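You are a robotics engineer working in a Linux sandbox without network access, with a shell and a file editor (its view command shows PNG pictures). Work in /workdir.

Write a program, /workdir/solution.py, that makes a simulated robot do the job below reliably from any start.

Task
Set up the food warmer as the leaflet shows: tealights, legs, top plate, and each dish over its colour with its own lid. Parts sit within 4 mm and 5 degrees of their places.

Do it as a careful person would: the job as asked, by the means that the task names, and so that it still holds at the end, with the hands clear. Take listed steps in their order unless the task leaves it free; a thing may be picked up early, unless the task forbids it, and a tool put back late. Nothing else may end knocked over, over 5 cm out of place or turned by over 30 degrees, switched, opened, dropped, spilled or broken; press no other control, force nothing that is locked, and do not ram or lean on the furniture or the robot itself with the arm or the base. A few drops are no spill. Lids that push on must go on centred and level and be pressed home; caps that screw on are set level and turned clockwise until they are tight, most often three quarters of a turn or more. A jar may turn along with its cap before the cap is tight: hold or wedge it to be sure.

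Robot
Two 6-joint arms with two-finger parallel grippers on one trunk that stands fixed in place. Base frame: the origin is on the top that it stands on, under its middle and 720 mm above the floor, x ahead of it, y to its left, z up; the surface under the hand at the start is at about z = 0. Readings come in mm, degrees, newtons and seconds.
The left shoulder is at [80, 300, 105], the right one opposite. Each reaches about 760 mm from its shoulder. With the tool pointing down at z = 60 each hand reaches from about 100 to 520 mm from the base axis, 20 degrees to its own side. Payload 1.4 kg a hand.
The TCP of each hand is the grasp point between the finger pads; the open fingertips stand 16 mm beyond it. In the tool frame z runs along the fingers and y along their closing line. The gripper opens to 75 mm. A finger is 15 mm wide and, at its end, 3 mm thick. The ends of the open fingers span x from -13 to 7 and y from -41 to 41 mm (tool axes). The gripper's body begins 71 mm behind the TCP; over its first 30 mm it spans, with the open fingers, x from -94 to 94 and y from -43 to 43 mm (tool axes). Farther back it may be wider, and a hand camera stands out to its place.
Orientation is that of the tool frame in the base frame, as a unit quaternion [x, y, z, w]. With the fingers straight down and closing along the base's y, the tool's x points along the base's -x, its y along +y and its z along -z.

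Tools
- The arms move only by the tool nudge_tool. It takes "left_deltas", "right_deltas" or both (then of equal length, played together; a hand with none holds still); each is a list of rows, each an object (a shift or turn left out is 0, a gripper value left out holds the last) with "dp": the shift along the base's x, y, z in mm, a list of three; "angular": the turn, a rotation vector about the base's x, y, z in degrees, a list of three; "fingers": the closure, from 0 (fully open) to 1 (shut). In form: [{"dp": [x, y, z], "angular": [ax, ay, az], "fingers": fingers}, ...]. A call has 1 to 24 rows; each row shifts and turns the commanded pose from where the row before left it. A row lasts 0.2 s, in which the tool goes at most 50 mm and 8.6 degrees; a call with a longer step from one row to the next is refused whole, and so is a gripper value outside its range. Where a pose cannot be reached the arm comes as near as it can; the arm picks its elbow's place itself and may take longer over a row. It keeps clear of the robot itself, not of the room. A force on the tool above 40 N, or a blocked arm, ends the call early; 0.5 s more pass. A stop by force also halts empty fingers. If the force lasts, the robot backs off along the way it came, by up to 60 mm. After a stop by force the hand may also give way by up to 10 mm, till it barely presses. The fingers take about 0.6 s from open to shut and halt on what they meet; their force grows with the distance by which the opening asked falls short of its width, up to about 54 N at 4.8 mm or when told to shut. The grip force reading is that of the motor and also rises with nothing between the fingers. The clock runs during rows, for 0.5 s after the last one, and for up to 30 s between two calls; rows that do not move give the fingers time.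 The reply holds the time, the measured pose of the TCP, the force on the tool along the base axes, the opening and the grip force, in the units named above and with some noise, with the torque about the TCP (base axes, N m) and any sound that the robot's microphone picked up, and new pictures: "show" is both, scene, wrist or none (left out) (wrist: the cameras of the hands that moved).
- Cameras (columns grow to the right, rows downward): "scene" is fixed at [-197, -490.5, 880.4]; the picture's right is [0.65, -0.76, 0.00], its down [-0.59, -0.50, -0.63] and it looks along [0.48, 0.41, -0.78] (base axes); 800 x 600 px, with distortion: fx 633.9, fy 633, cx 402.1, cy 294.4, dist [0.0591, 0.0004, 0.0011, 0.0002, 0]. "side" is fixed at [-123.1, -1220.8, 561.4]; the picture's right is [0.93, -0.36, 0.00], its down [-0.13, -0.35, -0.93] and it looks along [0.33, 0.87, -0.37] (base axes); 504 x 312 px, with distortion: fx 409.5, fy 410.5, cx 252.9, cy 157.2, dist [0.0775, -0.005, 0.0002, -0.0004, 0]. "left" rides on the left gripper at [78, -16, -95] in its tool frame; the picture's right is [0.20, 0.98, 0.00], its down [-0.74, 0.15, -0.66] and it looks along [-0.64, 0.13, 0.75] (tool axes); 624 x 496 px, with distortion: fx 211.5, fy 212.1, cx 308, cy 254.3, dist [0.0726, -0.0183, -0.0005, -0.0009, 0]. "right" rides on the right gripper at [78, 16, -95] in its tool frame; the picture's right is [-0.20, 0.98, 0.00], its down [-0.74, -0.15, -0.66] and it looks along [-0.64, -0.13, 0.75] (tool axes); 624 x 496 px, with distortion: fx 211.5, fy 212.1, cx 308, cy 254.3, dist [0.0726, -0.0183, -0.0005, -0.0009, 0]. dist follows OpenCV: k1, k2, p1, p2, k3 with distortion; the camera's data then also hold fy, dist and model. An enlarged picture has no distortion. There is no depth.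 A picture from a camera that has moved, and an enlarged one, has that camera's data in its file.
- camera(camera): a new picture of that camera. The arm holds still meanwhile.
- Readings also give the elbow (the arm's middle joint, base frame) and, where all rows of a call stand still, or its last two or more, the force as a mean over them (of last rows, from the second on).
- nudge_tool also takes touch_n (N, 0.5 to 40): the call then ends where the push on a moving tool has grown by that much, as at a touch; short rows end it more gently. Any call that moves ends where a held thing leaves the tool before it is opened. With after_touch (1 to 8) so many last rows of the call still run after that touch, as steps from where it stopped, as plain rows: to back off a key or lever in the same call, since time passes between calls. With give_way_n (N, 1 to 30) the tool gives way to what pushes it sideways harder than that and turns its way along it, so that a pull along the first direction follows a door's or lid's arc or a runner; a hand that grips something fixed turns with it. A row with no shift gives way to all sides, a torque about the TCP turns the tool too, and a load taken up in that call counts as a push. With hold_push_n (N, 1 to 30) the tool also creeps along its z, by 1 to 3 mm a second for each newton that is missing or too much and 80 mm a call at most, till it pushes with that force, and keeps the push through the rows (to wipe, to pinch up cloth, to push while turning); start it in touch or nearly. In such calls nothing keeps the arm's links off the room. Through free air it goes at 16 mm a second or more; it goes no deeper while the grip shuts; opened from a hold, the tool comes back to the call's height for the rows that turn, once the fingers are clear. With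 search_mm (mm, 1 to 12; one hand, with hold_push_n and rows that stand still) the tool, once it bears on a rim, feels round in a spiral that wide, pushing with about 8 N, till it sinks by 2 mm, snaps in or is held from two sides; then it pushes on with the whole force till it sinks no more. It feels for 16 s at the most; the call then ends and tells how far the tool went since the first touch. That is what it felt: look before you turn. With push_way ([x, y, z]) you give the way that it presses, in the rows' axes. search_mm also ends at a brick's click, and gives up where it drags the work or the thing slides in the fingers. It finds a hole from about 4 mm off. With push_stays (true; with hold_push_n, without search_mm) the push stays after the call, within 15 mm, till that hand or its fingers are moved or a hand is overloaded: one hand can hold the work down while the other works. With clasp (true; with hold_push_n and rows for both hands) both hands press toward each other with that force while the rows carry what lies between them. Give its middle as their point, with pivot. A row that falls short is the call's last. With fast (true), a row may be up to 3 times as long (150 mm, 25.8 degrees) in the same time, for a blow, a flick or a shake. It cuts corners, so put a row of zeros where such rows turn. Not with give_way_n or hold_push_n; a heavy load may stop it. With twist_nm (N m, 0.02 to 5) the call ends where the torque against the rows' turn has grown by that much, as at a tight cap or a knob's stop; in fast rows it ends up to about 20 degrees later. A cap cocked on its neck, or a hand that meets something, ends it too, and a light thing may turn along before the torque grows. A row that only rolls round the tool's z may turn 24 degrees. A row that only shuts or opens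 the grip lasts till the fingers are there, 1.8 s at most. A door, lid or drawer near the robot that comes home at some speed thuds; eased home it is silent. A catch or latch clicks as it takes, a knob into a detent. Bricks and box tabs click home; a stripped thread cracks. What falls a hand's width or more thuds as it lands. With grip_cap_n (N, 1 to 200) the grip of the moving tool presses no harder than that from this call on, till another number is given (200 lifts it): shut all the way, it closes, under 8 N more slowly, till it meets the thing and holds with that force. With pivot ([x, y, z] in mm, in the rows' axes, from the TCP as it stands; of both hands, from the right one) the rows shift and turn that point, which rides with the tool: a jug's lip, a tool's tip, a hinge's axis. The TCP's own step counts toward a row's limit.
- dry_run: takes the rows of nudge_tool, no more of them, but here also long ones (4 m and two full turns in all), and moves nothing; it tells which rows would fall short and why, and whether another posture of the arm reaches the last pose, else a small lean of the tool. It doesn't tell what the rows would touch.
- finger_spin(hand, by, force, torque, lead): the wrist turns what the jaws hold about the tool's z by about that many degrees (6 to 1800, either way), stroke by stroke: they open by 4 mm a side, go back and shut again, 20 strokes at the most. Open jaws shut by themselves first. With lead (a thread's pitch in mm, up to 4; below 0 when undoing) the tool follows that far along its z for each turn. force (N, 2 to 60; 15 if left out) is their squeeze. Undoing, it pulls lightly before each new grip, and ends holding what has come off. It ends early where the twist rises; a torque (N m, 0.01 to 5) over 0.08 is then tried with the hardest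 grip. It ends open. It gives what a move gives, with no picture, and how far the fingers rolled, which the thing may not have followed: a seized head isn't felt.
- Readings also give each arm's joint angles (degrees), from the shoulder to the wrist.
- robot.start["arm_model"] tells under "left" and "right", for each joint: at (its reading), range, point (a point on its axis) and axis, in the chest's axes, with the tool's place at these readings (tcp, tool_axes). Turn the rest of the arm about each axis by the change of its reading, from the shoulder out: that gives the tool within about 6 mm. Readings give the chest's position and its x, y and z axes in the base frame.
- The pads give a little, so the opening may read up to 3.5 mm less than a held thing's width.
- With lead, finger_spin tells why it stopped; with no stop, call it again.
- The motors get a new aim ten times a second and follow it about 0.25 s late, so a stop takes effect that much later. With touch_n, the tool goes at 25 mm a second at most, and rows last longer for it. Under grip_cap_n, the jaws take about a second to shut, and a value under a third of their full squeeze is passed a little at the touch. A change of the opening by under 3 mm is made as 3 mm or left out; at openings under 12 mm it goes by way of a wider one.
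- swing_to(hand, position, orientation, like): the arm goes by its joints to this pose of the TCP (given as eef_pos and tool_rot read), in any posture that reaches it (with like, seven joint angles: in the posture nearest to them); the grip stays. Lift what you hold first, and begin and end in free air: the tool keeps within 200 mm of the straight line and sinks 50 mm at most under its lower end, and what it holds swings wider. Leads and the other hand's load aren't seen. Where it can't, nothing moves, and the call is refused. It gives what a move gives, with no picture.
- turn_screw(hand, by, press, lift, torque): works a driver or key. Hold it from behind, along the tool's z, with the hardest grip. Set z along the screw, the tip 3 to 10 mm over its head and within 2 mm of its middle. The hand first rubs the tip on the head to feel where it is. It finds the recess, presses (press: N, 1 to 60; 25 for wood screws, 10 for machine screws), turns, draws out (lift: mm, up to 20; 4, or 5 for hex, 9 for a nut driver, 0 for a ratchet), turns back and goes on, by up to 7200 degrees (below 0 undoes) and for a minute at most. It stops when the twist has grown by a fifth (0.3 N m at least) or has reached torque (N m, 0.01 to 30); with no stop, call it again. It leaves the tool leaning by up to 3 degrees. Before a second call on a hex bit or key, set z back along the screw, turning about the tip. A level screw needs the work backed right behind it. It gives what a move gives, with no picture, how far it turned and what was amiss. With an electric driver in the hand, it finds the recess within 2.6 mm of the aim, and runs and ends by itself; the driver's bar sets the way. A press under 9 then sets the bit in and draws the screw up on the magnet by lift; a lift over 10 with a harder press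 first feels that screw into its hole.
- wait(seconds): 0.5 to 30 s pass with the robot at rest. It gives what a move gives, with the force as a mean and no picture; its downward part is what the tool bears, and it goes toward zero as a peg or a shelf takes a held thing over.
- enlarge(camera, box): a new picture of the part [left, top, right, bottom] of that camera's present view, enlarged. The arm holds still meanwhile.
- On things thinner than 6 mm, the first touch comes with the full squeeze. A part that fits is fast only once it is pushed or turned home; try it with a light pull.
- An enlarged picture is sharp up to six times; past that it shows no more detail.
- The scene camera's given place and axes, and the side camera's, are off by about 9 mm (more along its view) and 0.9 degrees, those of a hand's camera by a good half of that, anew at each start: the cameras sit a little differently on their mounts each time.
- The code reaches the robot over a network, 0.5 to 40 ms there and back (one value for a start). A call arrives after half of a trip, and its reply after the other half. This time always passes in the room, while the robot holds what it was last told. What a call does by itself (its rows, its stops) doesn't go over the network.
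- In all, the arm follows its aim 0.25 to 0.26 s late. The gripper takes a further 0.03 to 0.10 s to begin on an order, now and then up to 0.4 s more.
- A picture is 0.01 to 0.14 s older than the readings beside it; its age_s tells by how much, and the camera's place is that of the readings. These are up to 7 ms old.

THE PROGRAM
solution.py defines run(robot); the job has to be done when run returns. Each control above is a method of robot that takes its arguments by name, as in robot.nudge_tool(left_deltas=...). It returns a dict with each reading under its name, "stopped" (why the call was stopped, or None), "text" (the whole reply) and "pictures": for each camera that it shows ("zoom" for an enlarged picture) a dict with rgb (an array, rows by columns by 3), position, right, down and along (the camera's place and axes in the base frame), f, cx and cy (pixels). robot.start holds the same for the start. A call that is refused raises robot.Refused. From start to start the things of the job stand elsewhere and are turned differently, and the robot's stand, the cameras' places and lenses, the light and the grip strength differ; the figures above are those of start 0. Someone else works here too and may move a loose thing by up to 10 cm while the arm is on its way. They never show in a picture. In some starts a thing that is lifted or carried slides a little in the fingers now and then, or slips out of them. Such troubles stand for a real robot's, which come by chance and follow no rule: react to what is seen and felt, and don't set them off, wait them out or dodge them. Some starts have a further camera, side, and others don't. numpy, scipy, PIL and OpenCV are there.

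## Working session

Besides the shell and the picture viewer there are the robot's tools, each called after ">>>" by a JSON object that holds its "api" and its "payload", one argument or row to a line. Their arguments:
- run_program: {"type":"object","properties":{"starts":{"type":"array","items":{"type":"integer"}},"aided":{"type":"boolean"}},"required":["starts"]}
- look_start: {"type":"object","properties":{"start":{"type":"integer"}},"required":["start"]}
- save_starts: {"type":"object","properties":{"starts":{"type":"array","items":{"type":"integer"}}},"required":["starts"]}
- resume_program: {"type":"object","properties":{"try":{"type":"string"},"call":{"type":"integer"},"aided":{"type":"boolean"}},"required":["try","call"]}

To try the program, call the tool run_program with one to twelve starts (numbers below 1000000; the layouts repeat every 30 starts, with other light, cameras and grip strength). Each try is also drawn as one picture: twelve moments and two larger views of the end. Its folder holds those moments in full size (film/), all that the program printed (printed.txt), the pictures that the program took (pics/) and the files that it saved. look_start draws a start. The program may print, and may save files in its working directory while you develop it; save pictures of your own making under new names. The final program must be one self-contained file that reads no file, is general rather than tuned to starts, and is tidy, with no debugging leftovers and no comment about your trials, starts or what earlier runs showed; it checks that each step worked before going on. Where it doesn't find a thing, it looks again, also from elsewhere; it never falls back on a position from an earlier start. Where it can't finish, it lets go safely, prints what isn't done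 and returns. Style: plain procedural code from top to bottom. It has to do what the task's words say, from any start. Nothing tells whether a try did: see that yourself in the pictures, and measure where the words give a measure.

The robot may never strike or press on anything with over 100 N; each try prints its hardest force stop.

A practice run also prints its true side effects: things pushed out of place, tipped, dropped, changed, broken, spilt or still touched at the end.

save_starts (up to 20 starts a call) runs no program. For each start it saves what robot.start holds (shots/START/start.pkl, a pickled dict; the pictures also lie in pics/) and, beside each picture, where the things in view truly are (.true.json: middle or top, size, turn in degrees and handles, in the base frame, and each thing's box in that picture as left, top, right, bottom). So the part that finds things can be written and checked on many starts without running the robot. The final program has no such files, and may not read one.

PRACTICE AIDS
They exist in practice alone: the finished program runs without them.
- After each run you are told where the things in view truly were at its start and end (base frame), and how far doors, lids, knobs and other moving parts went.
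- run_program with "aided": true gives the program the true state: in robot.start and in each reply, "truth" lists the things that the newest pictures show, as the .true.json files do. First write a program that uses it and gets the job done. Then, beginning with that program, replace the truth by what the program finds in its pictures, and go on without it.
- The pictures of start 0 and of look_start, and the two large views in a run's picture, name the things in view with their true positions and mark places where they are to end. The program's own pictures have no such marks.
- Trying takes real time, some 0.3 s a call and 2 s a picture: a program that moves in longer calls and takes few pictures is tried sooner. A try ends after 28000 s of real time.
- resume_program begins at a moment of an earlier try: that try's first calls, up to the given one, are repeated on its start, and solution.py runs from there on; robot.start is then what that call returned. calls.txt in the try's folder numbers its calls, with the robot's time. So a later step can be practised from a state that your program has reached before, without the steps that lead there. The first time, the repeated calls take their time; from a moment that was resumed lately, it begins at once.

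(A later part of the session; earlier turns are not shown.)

```bash
cd /workdir; cat src/6_job.py
```

```text
# ---------------------------------------------------------------------------------------------------- choosing grips

# How each part is held: the openings that may read on it, the opening that passes over it, how far beside its middle,
# how far the fingers may be canted toward that side, how high above its foot their tips end, the place along them
# that meets it, and the squeeze. Last, how far above its seat it first meets what guides it.
GRIPS = {kind: dict(zip(("spans", "open", "beside", "cants", "tips", "pad", "force", "guided"), row)) for kind, *row in (
    ("tealight", (33, 42), 52, (0,), (0,), 5.5, 10, 14, 5),
    ("leg", (3, 18), 32, (0,), (0,), 34, 0, 30, 12),
    ("plate", (4, 13), 36, HANDLES, range(-18, 19, 6), 20, 0, 200, 15),
    ("dish", (6, 15), 27, (40.3, -40.3), (-7,), 30, 12, 30, 34),
    ("lid", (16, 25), 40, (0,), (0,), 24, 3, 22, 8))}
# Where a part that has fallen over can be held: the point between the pads, and the closing line's angle from y.
# A leg that lies flat offers only its pins.
HOLDS = {"tealight": [((0, 0, 8), 0)],
         "leg": [((25, 0, 55), 0), ((-25, 0, 55), 0), ((36, 0, 85), 90), ((-36, 0, 85), 90)]}
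HOVER = 6
# A tealight's ring is a close fit. It goes in with one edge dipped and is then slid along until that edge abuts.
DIP = pose((3.5, 0, 4.2), turn((0, -11, 0)))
LIFT_OFF = 20
ARM_RADIUS = 62


def grips_on(kind):
    """Leans, and for each the tool's pose in the part's frame."""
    grip = GRIPS[kind]
    for lean, cant, beside in product(range(0, 33, 4), grip["cants"], grip["beside"]):
        rotation = turn((cant * np.sign(beside), 0, 0)) @ turn((0, -lean, 0)) @ DOWN
        lowest = min((rotation @ (x, 0, FINGERTIP))[2] for x in FINGER[-1][1:3])
        place = (0, beside) - rotation[:2, 2] * grip["pad"]
        yield np.hypot(lean, cant - np.mean(grip["cants"])), pose((*place, grip["tips"] - lowest), rotation)


def spins_of(kind):
    return spun(np.arange(0, 360, 6 if kind in ROUND else 180))


def entry_of(kind):
    return DIP if kind == "tealight" else np.eye(4)


def stance(T):
    return levelled(T) if tilt_of(T) < 4 else T


def approach_height(kind):
    """How far above its grip the hand is clear of the part."""
    return max(block[-1] for block in BLOCKS[kind]) - GRIPS[kind]["tips"] + 10


def merit(job, arm, thing, tools, rise):
    """How well each tool pose suits the arm, there and that much higher: reach, room and an easy wrist."""
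    spare = np.minimum(spare_at(arm, tools), spare_at(arm, raised(tools, rise)))
    heading = np.degrees(np.arctan2(-tools[:, 1, 0], -tools[:, 0, 0]))
    roll = np.abs((heading - azimuth(arm, tools) + 180) % 360 - 180)
    able = (spare > 0) & (roll < 105) & (tools[:, 1, 3] * arm["outward"] > 105 - abs(arm["foot"][1]))
    room = np.zeros(len(tools))
    if able.any():
        fingers, rest = hand_points(arm, GRIPS[thing["kind"]]["open"])
        fingers, rest = apply(tools[able], fingers), apply(tools[able], rest)
        room[able] = np.min([2 * room_around(job, known(job, thing), fingers, floors=False),
                             room_around(job, known(job, thing), rest),
                             norm(rest[..., :2] - arm["foot"], axis=-1).min(axis=-1) - ARM_RADIUS], axis=0)
    ease = np.minimum(room, 8) + np.minimum(room, 25) / 8 + np.minimum(spare, 8) - (roll / 35) ** 2
    return np.where(able & (room > 3), ease - 6 * np.maximum(2.5 - spare, 0), -np.inf)


def merit_of_taking(job, arm, thing, tools, rise):
    """The merit of tool poses for taking the thing up as it lies now. Grips like those that failed count less."""
    fingers = apply(tools, hand_points(arm, GRIPS[thing["kind"]]["open"])[0])
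    afloat = np.minimum(room_around(job, known(job, thing, job["board"]), fingers),
                        fingers[..., 2].min(axis=-1) - foot_of(thing, thing["T"])) > 1
    failures = sum(norm((tools - failed) / (1, 1, 1, 70), axis=(1, 2)) < 0.65 for failed in thing["failed_grips"])
    return np.where(afloat, merit(job, arm, thing, tools, rise) - 10 * failures, -np.inf)


def best_grip(job, side, thing, start, seat):
    """The merit and the pose on the thing of the hand's best grip for taking it from start to seat."""
    arm, kind = job["arms"][side], thing["kind"]
    climb = max(LIFT_OFF, (seat[2, 3] - start[2, 3] + 32) * (kind == "plate"))
    lean_cost = 0.4 if seat[2, 3] < BOARD_TOP + 5 else 0.6
    best = (-np.inf, None)
    for lean, grip in grips_on(kind):
        options = spins_of(kind) @ grip
        tools = stance(start) @ options
        taking = (merit_of_taking if start is thing["T"] else merit)(job, arm, thing, tools, climb)
        setting = merit(job, arm, thing, seat @ spins_of(kind) @ entry_of(kind) @ grip, GRIPS[kind]["guided"] + 14)
        total = taking + (setting if kind == "plate" else setting.max()) - lean_cost * lean
        if total.max() > best[0]:
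            best = (total.max(), options[total.argmax()])
    return best


def odd_grips(job, arm, thing):
    """The grips that the hand can take on a fallen thing, at any angle round a closing line, with their merits."""
    kind = thing["kind"]
    rolls = pose(rotation=turn(np.outer(np.arange(0, 360, 6), (0, 1, 0))))
    tools = np.array([thing["T"] @ spin @ upright(*place, angle) @ rolls
                      for place, angle in HOLDS[kind] for spin in spins_of(kind)]).reshape(-1, 4, 4)
    tools = tools[(tools[:, 2, 2] < -0.4) & (np.abs(tools[:, 2, 1]) < (0.15 if kind in ROUND else 0.7))]
    hand = np.vstack(hand_points(arm, GRIPS[kind]["open"]))
    tips = apply(tools, hand)[..., 2].min(axis=-1)
    pads = np.maximum((foot_of(thing, thing["T"]) + 1.5 - tips) / -tools[:, 2, 2], GRIPS[kind]["pad"])
    tools = tools @ pose(np.outer(pads, DOWNWARD))
    grips = inv(thing["T"]) @ tools
    apart = np.maximum(*gaps_to_blocks([dict(thing, T=np.eye(4))], apply(grips, hand))).min(axis=(0, 2))
    worths = merit_of_taking(job, arm, thing, tools, LIFT_OFF)
    return [(worths[i], grips[i]) for i in np.flatnonzero((worths > -np.inf) & (pads < FINGERTIP - 1) & (apart > 0.5))]


def best_odd_move(job, thing, goals):
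    """The best way to bring a fallen thing into one of these poses: merit, hand, grip and pose."""
    best = (-np.inf, None, None, None)
    for side, arm in job["arms"].items():
        for taking, grip in odd_grips(job, arm, thing) if len(goals) else []:
            setting = merit(job, arm, thing, np.array(goals) @ grip, LIFT_OFF)
            if taking + setting.max() - 10 > best[0]:
                best = (taking + setting.max() - 10, side, grip, goals[setting.argmax()])
    return best


def way_to_stand_up(job, thing):
    """A move that stands a fallen thing upright on the board, or else lays it so that the next move can."""
    goals = [T for spot in free_spots(job, thing)[:3] for T in spot @ spun(np.arange(0, 360, 15))]
    move = best_odd_move(job, thing, goals)
    if move[0] > 5:
        return move
    fallen, halfway = thing["T"], []
    lying = pose(rotation=turn((90, 0, 0) if abs(fallen[2, 1]) > abs(fallen[2, 0]) else (0, 90, 0)))
    lying = raised(lying @ pose(-thing["shape"]["middle"]), -foot_of(thing, lying @ pose(-thing["shape"]["middle"])))
    for T in goals[:48:2]:
        thing["T"] = T @ lying
        halfway += [thing["T"]] * int(best_odd_move(job, thing, goals)[0] > 10)
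    thing["T"] = fallen
    return max(move, best_odd_move(job, thing, halfway + [T @ spun(180) for T in halfway]), key=lambda way: way[0])


def free_spots(job, thing):
    """Places on the bare board where the thing can stand and both hands come near, the handiest first."""
    if thing["kind"] == "plate":
        return [keep_heading(thing, thing["home"])]
    board = job["board"]["T"]
    points = np.mgrid[100:450:10, -200:201:10, 0:1].reshape(3, -1).T + (0, 0, board[2, 3])
    taken = known(job, thing) + [dict(other, T=other["home"]) for other in known(job) if other["kind"] in ("leg", "plate")]
    room = gaps_to_blocks([other for other in taken if other["kind"] != "board"], points)[0].min(axis=0)
    room = np.minimum(room, 15 - distance_to_rectangle(*apply(inv(board), points).T[:2], *BOARD_HALF))
    room -= np.abs(thing["shape"]["points"][:, :2]).max()
    reach = np.max([norm(points[:, :2] - arm["foot"], axis=1) for arm in job["arms"].values()], axis=0)
    spots = []
    for i in np.argsort(reach - 2 * np.minimum(room, 45)):
        if room[i] > 20 and len(spots) < 4 and all(norm(points[i] - spot[:3, 3]) > 25 for spot in spots):
            spots.append(upright(*points[i], 90))
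    return spots


def plan(job, thing):
    """The grips for the thing's next move, and a spot to hand it over at if no hand can bring it all the way."""
    seat = seat_of(job, thing)
    direct = {side: best_grip(job, side, thing, thing["T"], seat) for side in SIDES}
    if thing["kind"] == "plate":
        if all(grip is not None for _, grip in direct.values()):
            return {side: grip for side, (_, grip) in direct.items()}, None
        raise RuntimeError("the plate's handles are out of reach")
    side = max(SIDES, key=lambda name: direct[name][0])
    options = [(direct[side][0], side, direct[side][1], None)]
    for spot in free_spots(job, thing) if direct[side][0] < 29 else []:
        onward = max(best_grip(job, side, thing, spot, seat)[0] for side in SIDES)
        for side in SIDES:
            worth, grip = best_grip(job, side, thing, thing["T"], spot)
            options.append((min(worth, onward) - 3, side, grip, spot))
    if thing["kind"] in HOLDS and tilt_of(thing["T"]) > 15:
        options.append(way_to_stand_up(job, thing))
    worth, side, grip, spot = max(options, key=lambda option: option[0])
    if worth == -np.inf:
        raise RuntimeError(f"no hand can get at the {thing['name']}")
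    return {side: grip}, spot


# ---------------------------------------------------------------------------------------------------- the job

def seat_of(job, thing):
    """Where the thing belongs: on what bears it as that now stands, and within its play nearest to its true place."""
    if thing["kind"] == "plate":
        a, b = (apply(leg["T"], (0, 0, LEG_HEIGHT)) for leg in thing["rests_on"])
        seat = keep_heading(thing, upright(*(a + b) / 2, np.degrees(np.arctan2(b[0] - a[0], a[1] - b[1]))))
    else:
        support = levelled(thing["rests_on"][0]["T"])
        seat = (keep_heading(job["base"], support) if thing["kind"] == "dish" else support) @ pose(thing["offset"])
    pull = (apply(job["base"]["T"], (0, thing["along"], 0)) - seat[:3, 3]) * (1, 1, 0)
    return pose(pull * 0.8 / max(norm(pull), 1.6)) @ seat


def seat_error(thing, seat):
    """How far the thing is from the seat: sideways, in height, and in angle."""
    miss = gap(keep_heading(thing, seat), thing["T"])
    return norm(miss[:2]), -miss[2], tilt_of(thing["T"]) if thing["kind"] in ROUND else norm(miss[3:])


def is_seated(thing, seat):
    """A dish that hangs level at the right height can only be in its hole."""
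    beside, height, angle = seat_error(thing, seat)
    return thing["seen"] and beside < (8 if thing["kind"] == "dish" else 3.2) and abs(height) < 2.5 and angle < 4


def hands_for(job, thing, T):
    """The poses of the hands that hold the thing, for it to be at T."""
    return {side: T @ inv(job["arms"][side]["in_hand"]) for side in holders(job, thing)}


def rise(job, sides, height):
    glide(job, {side: raised(tool_of(job["arms"][side]), height) for side in sides}, 6)


def take_hold(job, thing, sides):
    """Shuts the fingers on the thing, and opens them again if they don't meet it."""
    grip, arms = GRIPS[thing["kind"]], [job["arms"][side] for side in sides]
    set_fingers(job, sides, 0, grip["force"])
    if not all(grip["spans"][0] < arm["opening"] < grip["spans"][1] for arm in arms):
        set_fingers(job, sides, grip["open"])
        rise(job, sides, LIFT_OFF)
        raise RuntimeError(f"the fingers missed the {thing['name']}")
    for arm in arms:
        if thing["kind"] in ROUND:
            thing["T"] = thing["T"] @ spun(yaw_of(inv(thing["T"]) @ tool_of(arm)) + 180)
        arm.update(held=thing, in_hand=inv(tool_of(arm)) @ thing["T"], span=arm["opening"])


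def pick(job, thing, grips):
    """Takes the thing with those grips and lifts it off."""
    kind = thing["kind"]
    park(job, [side for side in SIDES if side not in grips or len(grips) > 1])
    set_fingers(job, grips, GRIPS[kind]["open"])

    def hands(height):
        return {side: stance(thing["T"]) @ pose(-height * (DOWNWARD if grip[2, 2] < -0.78 else grip[:3, 2])) @ grip
                for side, grip in grips.items()}

    expected = thing["T"]
    thing["failed_grips"] += hands(0).values()
    for side, goal in hands(approach_height(kind)).items():
        travel(job, {side: goal})
    if tilt_of(thing["T"]) < 0.3:
        look(job, grips, [thing])
    else:
        look(job, grips, loose=thing)
    change = gap(thing["T"], expected)
    if norm(change[:3]) > 8 or norm(change[3:]) > 8:
        raise RuntimeError(f"the {thing['name']} has been moved")
    if is_seated(thing, seat_of(job, thing)):
        return
    settle(job, hands(approach_height(kind) - 6), 1.5)
    settle(job, hands(0), 0.9)
    take_hold(job, thing, grips)
    thing["failed_grips"] = []
    rise(job, grips, LIFT_OFF)
    check_load(job, thing, [])


def check_load(job, thing, supports):
    """Looks at the held thing. If it can't be made out, it has swung in the fingers, unless that keeps recurring."""
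    look(job, holders(job, thing), supports)
    if not thing["seen"] and thing["alarms"] < 2:
        thing["alarms"] += 1
        raise RuntimeError(f"the {thing['name']} has shifted in the fingers")
    thing["seen"] = True


def let_go(job, thing):
    """Opens the fingers and takes the hands up clear of the thing."""
    sides = holders(job, thing)
    for side in sides:
        job["arms"][side]["held"] = None
    set_fingers(job, sides, GRIPS[thing["kind"]]["open"])
    rise(job, sides, min(approach_height(thing["kind"]), 45))


def best_spin(job, thing, seat, rise, entry=np.eye(4)):
    """Of the turns in which the held thing fits its seat, the one that suits the hand best."""
    if thing["kind"] == "plate":
        return np.eye(4)
    arm, spins = job["arms"][holders(job, thing)[0]], spins_of(thing["kind"])
    worth = merit(job, arm, thing, seat @ spins @ entry @ inv(arm["in_hand"]), rise)
    if worth.max() == -np.inf:
        raise RuntimeError(f"the {thing['name']} can't be set down as it is held")
    return spins[worth.argmax()]


def put_down(job, thing, spot=None):
    """Brings the held thing to its seat, or to a spot on the board, lowers it in, and lets go."""
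    kind, sides = thing["kind"], holders(job, thing)
    guided = GRIPS[kind]["guided"] if spot is None else 5
    supports = thing["rests_on"] if spot is None else []
    in_sight = supports if kind != "plate" else []
    entry = entry_of(kind) if spot is None else np.eye(4)
    release = DISH_UNDER_RIM - GRIPS[kind]["tips"] if kind == "dish" and spot is None else 0
    spin = np.eye(4)

    def seat():
        return (seat_of(job, thing) if spot is None else spot) @ spin

    def over_seat(height):
        return hands_for(job, thing, raised(seat() @ entry, height))

    spin = best_spin(job, thing, seat(), guided + HOVER, entry)
    travel(job, over_seat(guided + HOVER + 2))
    for _ in range(4):
        for _ in range(4):
            check_load(job, thing, in_sight)
            miss = gap(raised(seat() @ entry, guided + HOVER), thing["T"])
            if norm(miss * (1, 1, 0.3, 0.6, 0.6, 0.6)) < 2.5:
                break
            if norm(miss[:2]) > 12:
                travel(job, over_seat(guided + HOVER + 2))
            settle(job, over_seat(guided + HOVER), 1.2)
        settle(job, over_seat(guided + 2))
        if release == 0 or push_along(job, over_seat(release + 12), DOWNWARD, 5, 8) < 3:
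            short = push_along(job, over_seat(release), DOWNWARD, 2, guided * (entry is not DIP))
            if short < (2.8 if release == 0 else 8):
                break
        glide(job, over_seat(guided + HOVER), 6)
    else:
        for support in supports:
            support["seen"] = support["placed"] = False
        raise RuntimeError(f"the {thing['name']} won't go in")
    if entry is DIP:
        way = -seat()[:3, 0]
        slid = {side: pose(5.5 * way) @ goal for side, goal in over_seat(max(short, 0)).items()}
        push_along(job, slid, way, 1.8, 0)
    let_go(job, thing)
    thing["T"] = shifted(seat(), gap(thing["T"], seat()) * (1, 1, 0, 0, 0, 1) * (entry is not DIP))
    look(job, sides, in_sight, loose=thing)
    if abs(thing["T"][2, 3] - seat()[2, 3]) < 2.5 and tilt_of(thing["T"]) < 4:
        thing["T"] = upright(*thing["T"][:2, 3], seat()[2, 3], yaw_of(thing["T"]))


def attempt(job, step, *arguments):
    """Takes a step, and says so if it goes wrong. Tells whether it went well."""
    try:
        step(job, *arguments)
    except (RuntimeError, ValueError, job["robot"].Refused) as trouble:
        print(f"Setback: {trouble}.")
        return False
    return True


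def regain(job, plate):
    """Takes hold again of the handle that one hand has lost, and lifts the plate level about the other."""
    arms = job["arms"]
    keeper, free = sorted(SIDES, key=lambda side: arms[side]["held"] is None)
    grips = {side: inv(arm["in_hand"]) for side, arm in arms.items()}
    level = carried_pose(job, plate) @ grips[free]

    def over_handle(height):
        look(job, SIDES)
        goal = pose(apply(plate["T"], grips[free][:3, 3]) + (0, 0, height), level[:3, :3])
        if not plate["seen"] or merit(job, arms[free], plate, goal[None], 0)[0] == -np.inf:
            raise RuntimeError("the lost handle is out of sight or out of reach")
        return {free: goal}

    set_fingers(job, [free], GRIPS["plate"]["open"])
    accept_lag(job, SIDES)
    settle(job, over_handle(approach_height("plate")), 1.5)
    settle(job, over_handle(0), 0.9)
    take_hold(job, plate, [free])
    hinge, low = tool_of(arms[keeper])[:3, 3], tool_of(arms[free])[:3, 3]
    spokes = np.linspace(low, (*low[:2], hinge[2]), 12) - hinge
    spokes *= norm(low - hinge) / norm(spokes, axis=1, keepdims=True)
    glide(job, {free: pose(hinge + spokes, level[:3, :3])}, 6)
    accept_lag(job, SIDES)
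    for side, arm in arms.items():
        arm["in_hand"] = inv(grips[side])
    look(job, SIDES)


def lay_down(job, thing, spot=None):
    """Lowers the held thing, at the spot or where it is, until something bears it, and lets go."""
    if spot is not None:
        travel(job, hands_for(job, thing, raised(spot @ best_spin(job, thing, spot, LIFT_OFF), 20)), stay_clear=True)
    push_along(job, hands_for(job, thing, raised(thing["T"], -foot_of(thing, thing["T"]))), DOWNWARD, 3, 0)
    let_go(job, thing)
    thing["seen"] = False


def set_aside(job, thing):
    """Frees the hands of the thing if they still hold it: the plate is saved if it can be, the rest is put back."""
    hands = 2 if thing["kind"] == "plate" else 1
    if 0 < len(holders(job, thing)) < hands and attempt(job, regain, thing):
        attempt(job, put_down, thing)
    for spot in free_spots(job, thing) if holders(job, thing) else []:
        if len(holders(job, thing)) == hands:
            attempt(job, put_down if thing["seen"] else lay_down, thing, spot)
    if holders(job, thing) and not attempt(job, lay_down, thing):
        attempt(job, let_go, thing)


def move_on(job, thing):
    """Finds what is lost, and brings the thing to its seat or nearer to the hand that can."""
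    if not all(other["seen"] for other in known(job)):
        search(job)
        for other in known(job, thing):
            other["seen"] = True
        if not thing["seen"]:
            raise RuntimeError(f"the {thing['name']} is nowhere to be seen")
        return
    covered = any(other["placed"] and (thing in other["rests_on"] or thing["kind"] == "tealight")
                  for other in known(job) if other["kind"] in ("plate", "dish", "lid"))
    if not covered and not is_seated(thing, seat_of(job, thing)):
        grips, spot = plan(job, thing)
        pick(job, thing, grips)
        if holders(job, thing):
            put_down(job, thing, spot)
    thing["placed"] = covered or is_seated(thing, seat_of(job, thing))


def assign_places(job):
    """Notes for each part what bears it and where, and returns the parts in the leaflet's order."""
    def every(kind):
        return [thing for thing in job["things"] if thing["kind"] == kind]

    base, plate = job["base"], every("plate")[0]
    order = []
    for kind, places in (("tealight", BAYS), ("leg", SLOTS)):
        from_the_right = sorted(places, key=lambda y: apply(base["T"], (0, y, 0))[1])
        for thing, y in zip(sorted(every(kind), key=lambda thing: thing["T"][1, 3]), from_the_right):
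            thing.update(rests_on=[base], along=y, offset=(0, y, BASE_TOP))
            order.append(thing)
    plate.update(rests_on=every("leg"), along=0)
    dishes, lids = [], []
    for colour, y in zip(base["colour"], BAYS):
        dish, lid = (next(thing for thing in every(kind) if thing["colour"] == colour) for kind in ("dish", "lid"))
        dish.update(rests_on=[plate], along=y, offset=(0, y, PLATE_THICKNESS - DISH_UNDER_RIM))
        lid.update(rests_on=[dish], along=y, offset=(0, 0, DISH_HEIGHT - LID_SKIRT))
        dishes.append(dish)
        lids.append(lid)
    return order + [plate] + dishes + lids


def build(job):
    """Always works on the first part that isn't in its place, until none is left or one has had too many tries."""
    order, tries = assign_places(job), []
    while thing := next((part for part in order if not part["placed"]), None):
        tries.append(thing["name"])
        if tries.count(thing["name"]) > 12:
            raise RuntimeError(f"giving up on the {thing['name']}")
        attempt(job, move_on, thing)
        set_aside(job, thing)
        if all(part["placed"] for part in order):
            attempt(job, search)


def new_job(robot):
    things = [new_thing(kind, kind) for kind in ("board", "base", "plate")]
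    things += [new_thing(f"{colour} {kind}", kind, colour) for kind in ("dish", "lid") for colour in COLOURS]
    things += [new_thing(f"{kind} {n + 1}", kind) for kind, count in (("leg", 2), ("tealight", 3)) for n in range(count)]
    return {"robot": robot, "arms": {side: new_arm(robot.start, side) for side in SIDES},
            "things": things, "board": things[0], "base": things[1]}


def run(robot):
    job = new_job(robot)
    if attempt(job, survey):
        attempt(job, build)
    for side in SIDES:
        attempt(job, park, [side])
    undone = [part["name"] for part in job["things"][2:] if not (part["placed"] and is_seated(part, seat_of(job, part)))]
    print("Not in place: " + ", ".join(undone) if undone else "The food warmer is set up.")
```

```bash
cd /workdir; cat src/3_arms.py src/4_motion.py
```

```text
# ---------------------------------------------------------------------------------------------------- arms

def read_tool(reply, side):
    return pose(reply[side + "_eef_pos"], Rotation.from_quat(reply[side + "_tool_rot"]).as_matrix())


def new_arm(start, side):
    """An arm's measures from the robot's own model, and what will be learnt about its errors."""
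    model = start["arm_model"][side]
    points = np.array(model["point"])[[0, 1, 3, 4, 5, 6]] + start["chest position"]
    axes = np.array(model["axis"])[[0, 1, 3, 4, 5, 6]]
    tool = pose(np.add(model["tcp"], start["chest position"]), np.array(model["tool_axes"]).T)
    wrist = points[5] + axes[5] * np.dot(points[4] - points[5], axes[5])
    forearm = points[3] - points[2]
    read = read_tool(start, side)
    mount = inv(read) @ camera_of(start["pictures"][side])
    return {"side": side, "foot": points[0, :2], "shoulder": (norm(points[1, :2] - points[0, :2]), points[1, 2]),
            "upper": norm(points[2] - points[1]), "fore": norm(forearm), "drop": norm(points[3] - wrist),
            "wrist": apply(inv(tool), wrist), "pitch_limit": model["range"][4][1], "roll_limit": model["range"][6][1],
            "pitch_zero": model["at"][4] - np.degrees(np.arcsin(forearm[2] / norm(forearm)) + np.arcsin(tool[2, 0])),
            "read_mount": mount, "mount": mount, "cast": np.zeros(3),
            "errors": np.zeros(15), "error_doubt": np.diag(np.square(OFFSETS + DRIFT)),
            "read": read, "aim": read, "last_look": read, "opening": start[side + "_opening"],
            "held": None, "in_hand": None, "span": None, "outward": 1 if side == "left" else -1}


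# An arm's errors: an offset at each joint and a steady shift, then the drift of the hand that these leave unexplained.
OFFSETS = (1.0, 0.7, 0.8, 3.0, 2.5, 2.5, 8, 8, 5)
DRIFT = (0.9, 0.9, 1.1, 0.3, 0.3, 0.25)


def posture(arm, T):
    """For tool poses: how the tool moves with each of the arm's errors, and how many degrees are to spare."""
    tcp, z = T[..., :3, 3], T[..., :3, 2]
    wrist = tcp + T[..., :3, :3] @ arm["wrist"]
    out = wrist - (*arm["foot"], 0)
    out[..., 2] = 0
    out /= norm(out, axis=-1, keepdims=True)
    up = np.broadcast_to((0, 0, 1.0), out.shape)
    across = np.cross(up, out)
    nod = np.cross(z, across)
    nod /= norm(nod, axis=-1, keepdims=True)
    shoulder = (*arm["foot"], arm["shoulder"][1]) + arm["shoulder"][0] * out
    knuckle = wrist + arm["drop"] * np.cross(nod, across)
    span = norm(knuckle - shoulder, axis=-1)
    rise = np.arctan2((knuckle - shoulder)[..., 2], np.sum((knuckle - shoulder) * out, axis=-1))
    a, b = arm["upper"], arm["fore"]
    upper_rise = rise + np.arccos(np.clip((a * a + span * span - b * b) / (2 * a * span), -1, 1))
    fore_rise = rise - np.arccos(np.clip((b * b + span * span - a * a) / (2 * b * span), -1, 1))
    elbow = shoulder + a * (np.cos(upper_rise)[..., None] * out + np.sin(upper_rise)[..., None] * up)
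    pitch = arm["pitch_zero"] + np.degrees(fore_rise - np.arcsin(nod[..., 2]))
    roll = np.degrees(np.arccos(np.clip(-np.sum(T[..., :3, 0] * nod, axis=-1), -1, 1)))
    bend = np.degrees(upper_rise - fore_rise)
    spare = np.minimum.reduce([arm["pitch_limit"] - pitch, arm["roll_limit"] - roll, (bend - 22) / 2, (145 - bend) / 2])
    joints = [(up, shoulder - arm["shoulder"][0] * out), (across, shoulder), (across, elbow), (across, knuckle),
              (nod, wrist), (z, wrist)]
    rates = np.stack([np.concatenate([np.radians(np.cross(axis, tcp - point)), axis], axis=-1)
                      for axis, point in joints], axis=-1)
    steady = np.broadcast_to(np.c_[np.eye(6)[:, :3], np.eye(6)], rates.shape[:-1] + (9,))
    return np.concatenate([rates, steady], axis=-1), spare


def true_pose(arm, read):
    return shifted(read, posture(arm, read)[0] @ arm["errors"])


def reading_for(arm, T):
    """What the motors read when the tool truly is at T."""
    read = T
    for _ in range(3):
        read = shifted(T, -posture(arm, read)[0] @ arm["errors"])
    return read


def tool_of(arm):
    return true_pose(arm, arm["read"])


def spare_at(arm, T):
    return posture(arm, reading_for(arm, T))[1]


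def forget_drift(arm):
    """What the last look told of the hand's drift holds the less, the farther the hand has moved since."""
    step = gap(arm["read"], arm["last_look"])
    keep = np.r_[np.ones(9), np.full(6, 0.9 * np.exp(-norm(step[:3]) / 200 - norm(step[3:]) / 60))]
    arm["errors"] = arm["errors"] * keep
    arm["error_doubt"] = arm["error_doubt"] * np.outer(keep, keep) + np.diag((1 - keep ** 2) * np.r_[[0] * 9, DRIFT] ** 2)
    arm["last_look"] = arm["read"]


def view_of(arm, picture):
    """A hand camera's picture, with the pose of the hand as far as it is known and the gripper in front."""
    read = camera_of(picture) @ inv(arm["read_mount"])
    rgb = picture["rgb"].astype(np.float32)
    gripper = gripper_shape(arm["opening"])
    free = np.ones(rgb.shape[:2], np.float32)
    for face in project(lens_of(picture), apply(inv(arm["mount"]), gripper["points"]))[gripper["faces"]]:
        if face.min() > -500:
            cv2.fillConvexPoly(free, face.round().astype(np.int32), 0)
    free[int(0.78 * len(free)):] = 0
    return {"arm": arm, "rgb": rgb, "tones": tones(cv2.blur(rgb, (2, 2), anchor=(0, 0))), "lens": lens_of(picture),
            "cast": arm["cast"], "read": read, "tool": true_pose(arm, read), "mount": arm["mount"],
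            "in_front": [(gripper, inv(arm["mount"]))], "free": cv2.erode(free, np.ones((7, 7)))}


def calibrate_mount(arm, pictures):
    """Finds how the camera truly sits on the hand, from where it shows the open fingers."""
    views = [dict(view_of(arm, picture), tool=np.eye(4), in_front=[]) for picture in pictures]
    fingers = {"shape": gripper_shape(arm["opening"]), "T": np.eye(4), "doubt": np.diag([16] * 3 + [0.09] * 3)}
    poses, _, _, support = fit(views, np.eye(6 * len(views)) * 1e-6, [fingers], (26, 18, 10, 5, 3, 2))
    arm["mount"] = inv(poses[-1]) @ arm["mount"]
    return support[0] > 0.5


def locate(arms, views, things, reaches):
    """Fits the views and the things, and learns from it how the arms' readings err. Returns what fit tells."""
    rates = np.zeros((len(views), 6, len(arms), 15))
    for i, view in enumerate(views):
        view["expected"] = true_pose(view["arm"], view["read"])
        rates[i, :, SIDES.index(view["arm"]["side"])] = posture(view["arm"], view["read"])[0]
    rates = rates.reshape(6 * len(views), -1)
    error_doubt = block_diag(*[arms[side]["error_doubt"] for side in SIDES])
    own = np.tile(DRIFT, len(views)) * (0.7 if len(views) > 2 else 0.15)
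    doubt = rates @ error_doubt @ rates.T + np.diag(own ** 2)
    poses, after, shown, support = fit(views, doubt, things, reaches)
    gain = error_doubt @ rates.T @ inv(doubt)
    lesson = gain @ np.concatenate([gap(T, view["read"]) - gap(view["expected"], view["read"])
                                    for T, view in zip(poses, views)])
    error_doubt -= gain @ (doubt - after[:len(doubt), :len(doubt)]) @ gain.T
    for i, side in enumerate(SIDES):
        arms[side]["errors"] = arms[side]["errors"] + lesson[15 * i:15 * i + 15]
        arms[side]["error_doubt"] = error_doubt[15 * i:15 * i + 15, 15 * i:15 * i + 15]
    for view, T in zip(views, poses):
        view["tool"] = view["expected"] = T
    return poses[len(views):], shown, support


# ---------------------------------------------------------------------------------------------------- room to move

def known(job, *but):
    return [thing for thing in job["things"] if thing["T"] is not None and thing not in but]


def holders(job, thing):
    return [side for side in SIDES if job["arms"][side]["held"] is thing]


def hand_points(arm, opening):
    """Points on the fingers, and points on the rest of the hand with its camera, in the tool frame."""
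    sections = [[np.interp(z, np.array(FINGER)[:, 0], column) for column in np.array(FINGER).T]
                for z in (-58, -45, -35, -25, -15, -6, 2, 10, 16)]
    fingers = [(x, way * (opening / 2 + y), z) for z, x0, x1, y0, y1 in sections
               for x in np.linspace(x0, x1, 4) for y in (y0, y1) for way in (1, -1)]
    brackets = [(x, way * (opening / 2 + y), -52) for x in range(-100, -50, 13) for y in (3, 15, 27) for way in (1, -1)]
    body = [(x, y, -71) for x in np.linspace(-94, 10, 8) for y in np.linspace(-50, 50, 8)]
    lens = arm["mount"][:3, 3]
    camera = [lens + (x, y, z) for x in (-12, 0, 12, 24) for y in (-19, -7, 7, 19) for z in (-24, 12)]
    camera += [lens * (share, share, 1) for share in (0.25, 0.4, 0.55, 0.7)]
    return np.array(fingers), np.array(brackets + body + camera)


def bulk(kind):
    """Points under and over the body of a part, out to its rim, in its own frame."""
    _, _, half_x, half_y, rounding, bottom, top = BLOCKS[kind][0]
    grid = np.mgrid[-1:1:8j, -1:1:8j].reshape(2, -1).T
    spread = grid * (half_x, half_y) + rounding * grid * (np.abs(grid).max(axis=1) / norm(grid, axis=1))[:, None]
    return np.vstack([np.c_[spread, np.full(len(grid), z)] for z in (bottom, top)])


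def blocks_of(thing):
    """An upright frame for the thing, and the blocks that it fills there."""
    if tilt_of(thing["T"]) < 8:
        return levelled(thing["T"]), BLOCKS[thing["kind"]]
    level_axis = thing["T"][:, np.argmin(np.abs(thing["T"][2, :2]))]
    frame = spun(np.degrees(np.arctan2(level_axis[1], level_axis[0])))
    points = apply(inv(frame) @ thing["T"], thing["shape"]["points"])
    low, high = points.min(axis=0), points.max(axis=0)
    return frame, [(*(low + high)[:2] / 2, *(high - low)[:2] / 2, 0, low[2], high[2])]


def gaps_to_blocks(things, points, floors=True):
    """How far beside and how far above each block the points are."""
    beside, above = [np.full(points.shape[:-1], 1e3)], [np.full(points.shape[:-1], 1e3)]
    for thing in things:
        frame, blocks = blocks_of(thing)
        u, v, w = np.moveaxis(apply(inv(frame), points), -1, 0)
        for x, y, half_x, half_y, rounding, _, top in blocks[thing["kind"] in FLOORS and not floors:]:
            beside.append(distance_to_rectangle(u - x, v - y, half_x, half_y) - rounding)
            above.append(w - top)
    return np.array(beside), np.array(above)


def gap_to_leaflet(job, points):
    """How far the points are in front of the nearest that the leaflet can lean behind the board."""
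    if job["board"]["T"] is None:
        return np.full(points.shape[:-1], 1e3)
    u, _, w = np.moveaxis(apply(inv(job["board"]["T"]), points), -1, 0)
    lean = np.radians(LEAFLET_LEAN)
    return (BOARD_HALF[0] + 6 - u) * np.cos(lean) + (w + BOARD_TOP) * np.sin(lean)


def room_around(job, things, points, floors=True):
    beside, above = gaps_to_blocks(things, points, floors)
    return np.minimum(np.maximum(beside, above).min(axis=0), gap_to_leaflet(job, points)).min(axis=-1)


def lift_needed(job, arm, tools):
    """How much higher each tool pose has to be for the hand and its load to pass over everything."""
    points = np.vstack(hand_points(arm, arm["opening"]))
    points = apply(tools, points)
    if arm["held"]:
        sag = 4 if arm["held"]["seen"] else 45
        load = apply(raised(tools @ arm["in_hand"], -sag), bulk(arm["held"]["kind"]))
        points = np.concatenate([points, load], axis=-2)
    beside, above = gaps_to_blocks(known(job, arm["held"]), points)
    over_things = np.where(beside < 20, 14 - above, -1e3).max(axis=0)
    off_leaflet = (7 - gap_to_leaflet(job, points)) / np.sin(np.radians(LEAFLET_LEAN))
    return np.maximum(over_things, off_leaflet).max(axis=-1)


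def azimuth(arm, T):
    return np.degrees(np.arctan2(T[..., 1, 3] - arm["foot"][1], T[..., 0, 3] - arm["foot"][0]))


def swung(arm, angles):
    """A turn about the arm's own upright axis."""
    return pose((*arm["foot"], 0)) @ spun(angles) @ pose((*-arm["foot"], 0))


def leaned(arm, tools, angles):
    """The tool poses with the fingers pointing farther out, which gives the arm more reach and height."""
    bearing = np.radians(azimuth(arm, tools))
    axis = np.stack([np.sin(bearing), -np.cos(bearing), 0 * bearing], axis=-1)
    return shifted(tools, np.concatenate([0 * axis, axis * np.asarray(angles)[..., None]], axis=-1))


def within_reach(arm, readings):
    """The poses, each leaned as far as the arm needs to get there."""
    for _ in range(30):
        short = posture(arm, readings)[1] < 1
        if not short.any():
            break
        readings = leaned(arm, readings, 0.5 * short)
    return readings


def cleared(job, paths):
    """The paths raised over what lies below them, and leaned where one hand needs that to reach."""
    arms = job["arms"]
    first = next(iter(paths.values()))
    along = np.r_[0, np.cumsum(norm(np.diff(first[:, :2, 3], axis=0), axis=1) + 2)]
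    apart = np.abs(along - along[:, None])
    lean = np.zeros(len(first))
    for _ in range(14):
        result = {side: leaned(arms[side], path, lean) for side, path in paths.items()}
        lift = np.max([lift_needed(job, arms[side], path) for side, path in result.items()], axis=0)
        height = first[:, 2, 3] + np.maximum(lift, 0)
        height = np.max(height - 0.7 * apart, axis=1)
        height = np.minimum(np.maximum.accumulate(height), np.maximum.accumulate(height[::-1])[::-1])
        result = {side: raised(path, height - first[:, 2, 3]) for side, path in result.items()}
        spare = np.min([spare_at(arms[side], path) for side, path in result.items()], axis=0)
        if spare.min() > 1.5 or len(paths) > 1:
            break
        lean = np.max(lean + 2.5 * (spare <= 1.5) - 0.2 * apart, axis=1)
    if spare.min() < -3:
        raise RuntimeError("no way within reach")
    return result


# ---------------------------------------------------------------------------------------------------- moving

def carried_pose(job, thing):
    """Where the thing is, judged by the one or two hands that hold it."""
    cross = np.vstack([np.eye(3), -np.eye(3)]) * 15
    arms = [job["arms"][side] for side in holders(job, thing)]
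    own = np.vstack([apply(inv(arm["in_hand"]), cross) for arm in arms])
    there = np.vstack([apply(tool_of(arm), cross) for arm in arms])
    rotation = Rotation.align_vectors(there - there.mean(axis=0), own - own.mean(axis=0))[0].as_matrix()
    return pose(there.mean(axis=0) - rotation @ own.mean(axis=0), rotation)


def nudge(job, rows, **options):
    """Plays rows, takes in the readings, and notices a stop or a load that has left the fingers."""
    arms = job["arms"]
    reply = job["robot"].nudge_tool(**{side + "_deltas": part for side, part in rows.items()}, **options)
    moving = any("dp" in row for part in rows.values() for row in part)
    stop = reply["stopped"] or ("out of reach" if moving and "out of reach" in reply["text"] else None)
    if stop:
        reply = job["robot"].wait(seconds=1.5)
    for side, arm in arms.items():
        arm["read"], arm["opening"] = read_tool(reply, side), reply[side + "_opening"]
        for row in rows.get(side, ()):
            arm["aim"] = shifted(arm["aim"], row.get("dp", [0] * 3) + row.get("angular", [0] * 3))
    if stop:
        accept_lag(job, rows)
    for arm in arms.values():
        if arm["held"]:
            arm["held"]["T"] = carried_pose(job, arm["held"])
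    for arm in arms.values():
        if arm["held"] and arm["opening"] < 0.4 * arm["span"]:
            stop = f"the {arm['held']['name']} slipped out of the {arm['side']} hand"
            arm["held"]["seen"], arm["held"] = False, None
    if stop:
        raise RuntimeError(stop)


def accept_lag(job, sides):
    """Takes the distance by which these hands now trail their commands as what they do in free air."""
    for side in sides:
        job["arms"][side]["aim"] = job["arms"][side]["read"]


def play(job, aims, pace):
    """Commands the hands through lists of readings, at no more than pace mm a row."""
    steps = {}
    for side, path in aims.items():
        arm = job["arms"][side]
        path = [arm["aim"], *within_reach(arm, np.reshape(path, (-1, 4, 4)))]
        steps[side] = np.array([gap(b, a) for a, b in zip(path, path[1:])])
    sizes = [np.maximum(norm(part[:, :3], axis=1) / pace, norm(part[:, 3:], axis=1) / min(pace / 2, 7))
             for part in steps.values()]
    counts = np.maximum(np.ceil(np.max(sizes, axis=0)), 1).astype(int)
    rows = {side: [{"dp": step[:3].tolist(), "angular": step[3:].tolist()}
                   for step in np.repeat(part / counts[:, None], counts, axis=0)] + [{}] for side, part in steps.items()}
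    for first in range(0, counts.sum() + 1, 24):
        nudge(job, {side: part[first:first + 24] for side, part in rows.items()})


def glide(job, paths, pace):
    """Takes the hands through true poses."""
    play(job, {side: reading_for(job["arms"][side], np.asarray(path)) for side, path in paths.items()}, pace)


def settle(job, goals, within=0.7):
    """Works against the joints' friction until the hands, or the foot of what one holds, are at the goals."""
    arms = {side: job["arms"][side] for side in goals}
    glide(job, goals, 6)
    for attempt in range(6):
        aims, worst = {}, 0
        for side, arm in arms.items():
            if norm(np.minimum(gap(arm["aim"], arm["read"])[:3], (100, 100, 0))) > 7:
                glide(job, {side: raised(tool_of(arm), 6) for side, arm in arms.items()}, 6)
                raise RuntimeError("something is in the hand's way")
            point = pose(arm["in_hand"][:3, 3]) if arm["held"] and len(goals) == 1 else np.eye(4)
            miss = gap(goals[side] @ point, tool_of(arm) @ point)
            miss[2] *= abs(miss[2]) > 1.5 * within
            miss[3:] *= attempt < 2 and norm(miss[3:]) > within
            worst = max(worst, norm(miss * (1, 1, 0.5, 1, 1, 1)))
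            aims[side] = shifted(arm["aim"] @ point, np.clip(miss, -3, 3)) @ inv(point)
        if worst < within or attempt == 5:
            break
        play(job, aims, 6)
    accept_lag(job, goals)


def push_along(job, goals, way, step, steered_to):
    """Moves the hands that way in small steps, to the goals or until something bars the way with a few newtons.

    They are kept on their lines while more than steered_to is left to go. Tells how much is left in the end.
    """
    arms = {side: job["arms"][side] for side in goals}

    def misses():
        return {side: gap(goals[side], tool_of(arm))[:3] for side, arm in arms.items()}

    def strains():
        return {side: gap(arm["aim"], arm["read"])[:3] @ way for side, arm in arms.items()}

    while (left := max(miss @ way for miss in misses().values())) > 0.7 and max(strains().values()) < 8:
        aims = {}
        for side, miss in misses().items():
            move = way * (miss @ way - max(left - step, -0.5)) + (miss - way * (miss @ way)) * 0.7 * (left > steered_to)
            aims[side] = pose(move) @ arms[side]["aim"]
        play(job, aims, 6)
    if max(strains().values()) > 4:
        play(job, {side: pose(way * min(2 - lag, 0)) @ arms[side]["aim"] for side, lag in strains().items()}, 3)
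    return left


def travel(job, goals, stay_clear=False):
    """Moves the hands straight up, across above everything, and straight down to the goals."""
    lines = {}
    for side, goal in goals.items():
        arm = job["arms"][side]
        first, last = (azimuth(arm, T) * (len(goals) == 1) for T in (tool_of(arm), goal))
        start = swung(arm, -first) @ tool_of(arm)
        lines[side] = first, last, start, gap(swung(arm, -last) @ goal, start)
    length = max(norm(step[:3]) + 3 * norm(step[3:]) + 6 * abs(last - first) for first, last, _, step in lines.values())
    shares = np.linspace(0, 1, int(length / 20) + 2)
    paths = cleared(job, {side: swung(job["arms"][side], first + shares * (last - first)) @
                          shifted(start, np.outer(shares, step)) for side, (first, last, start, step) in lines.items()})
    glide(job, paths, 30)
    accept_lag(job, goals)
    if not stay_clear:
        glide(job, goals, 8)


def set_fingers(job, sides, opening, force=200):
    closure = float(np.clip(1 - opening / FULL_OPENING, 0, 1))
    nudge(job, {side: [{"fingers": closure}, {}, {}] for side in sides}, grip_cap_n=force)


def go_to_post(job, side, radius, bearing, height, lean=0):
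    """Moves a hand to a place above the things; the bearing counts toward the arm's own side."""
    arm = job["arms"][side]
    post = swung(arm, bearing * arm["outward"]) @ pose((*(arm["foot"] + (radius, 0)), height), DOWN)
    if norm(gap(leaned(arm, post, lean), tool_of(arm))[:2]) > 15:
        travel(job, {side: leaned(arm, post, lean)}, stay_clear=True)


def park(job, sides):
    for side in sides:
        go_to_post(job, side, *PARKING[side])


DOWN = np.diag([-1.0, 1.0, -1.0])
DOWNWARD = DOWN[2]
PARKING = {"left": (200, 10, 160), "right": (200, 40, 160)}
```

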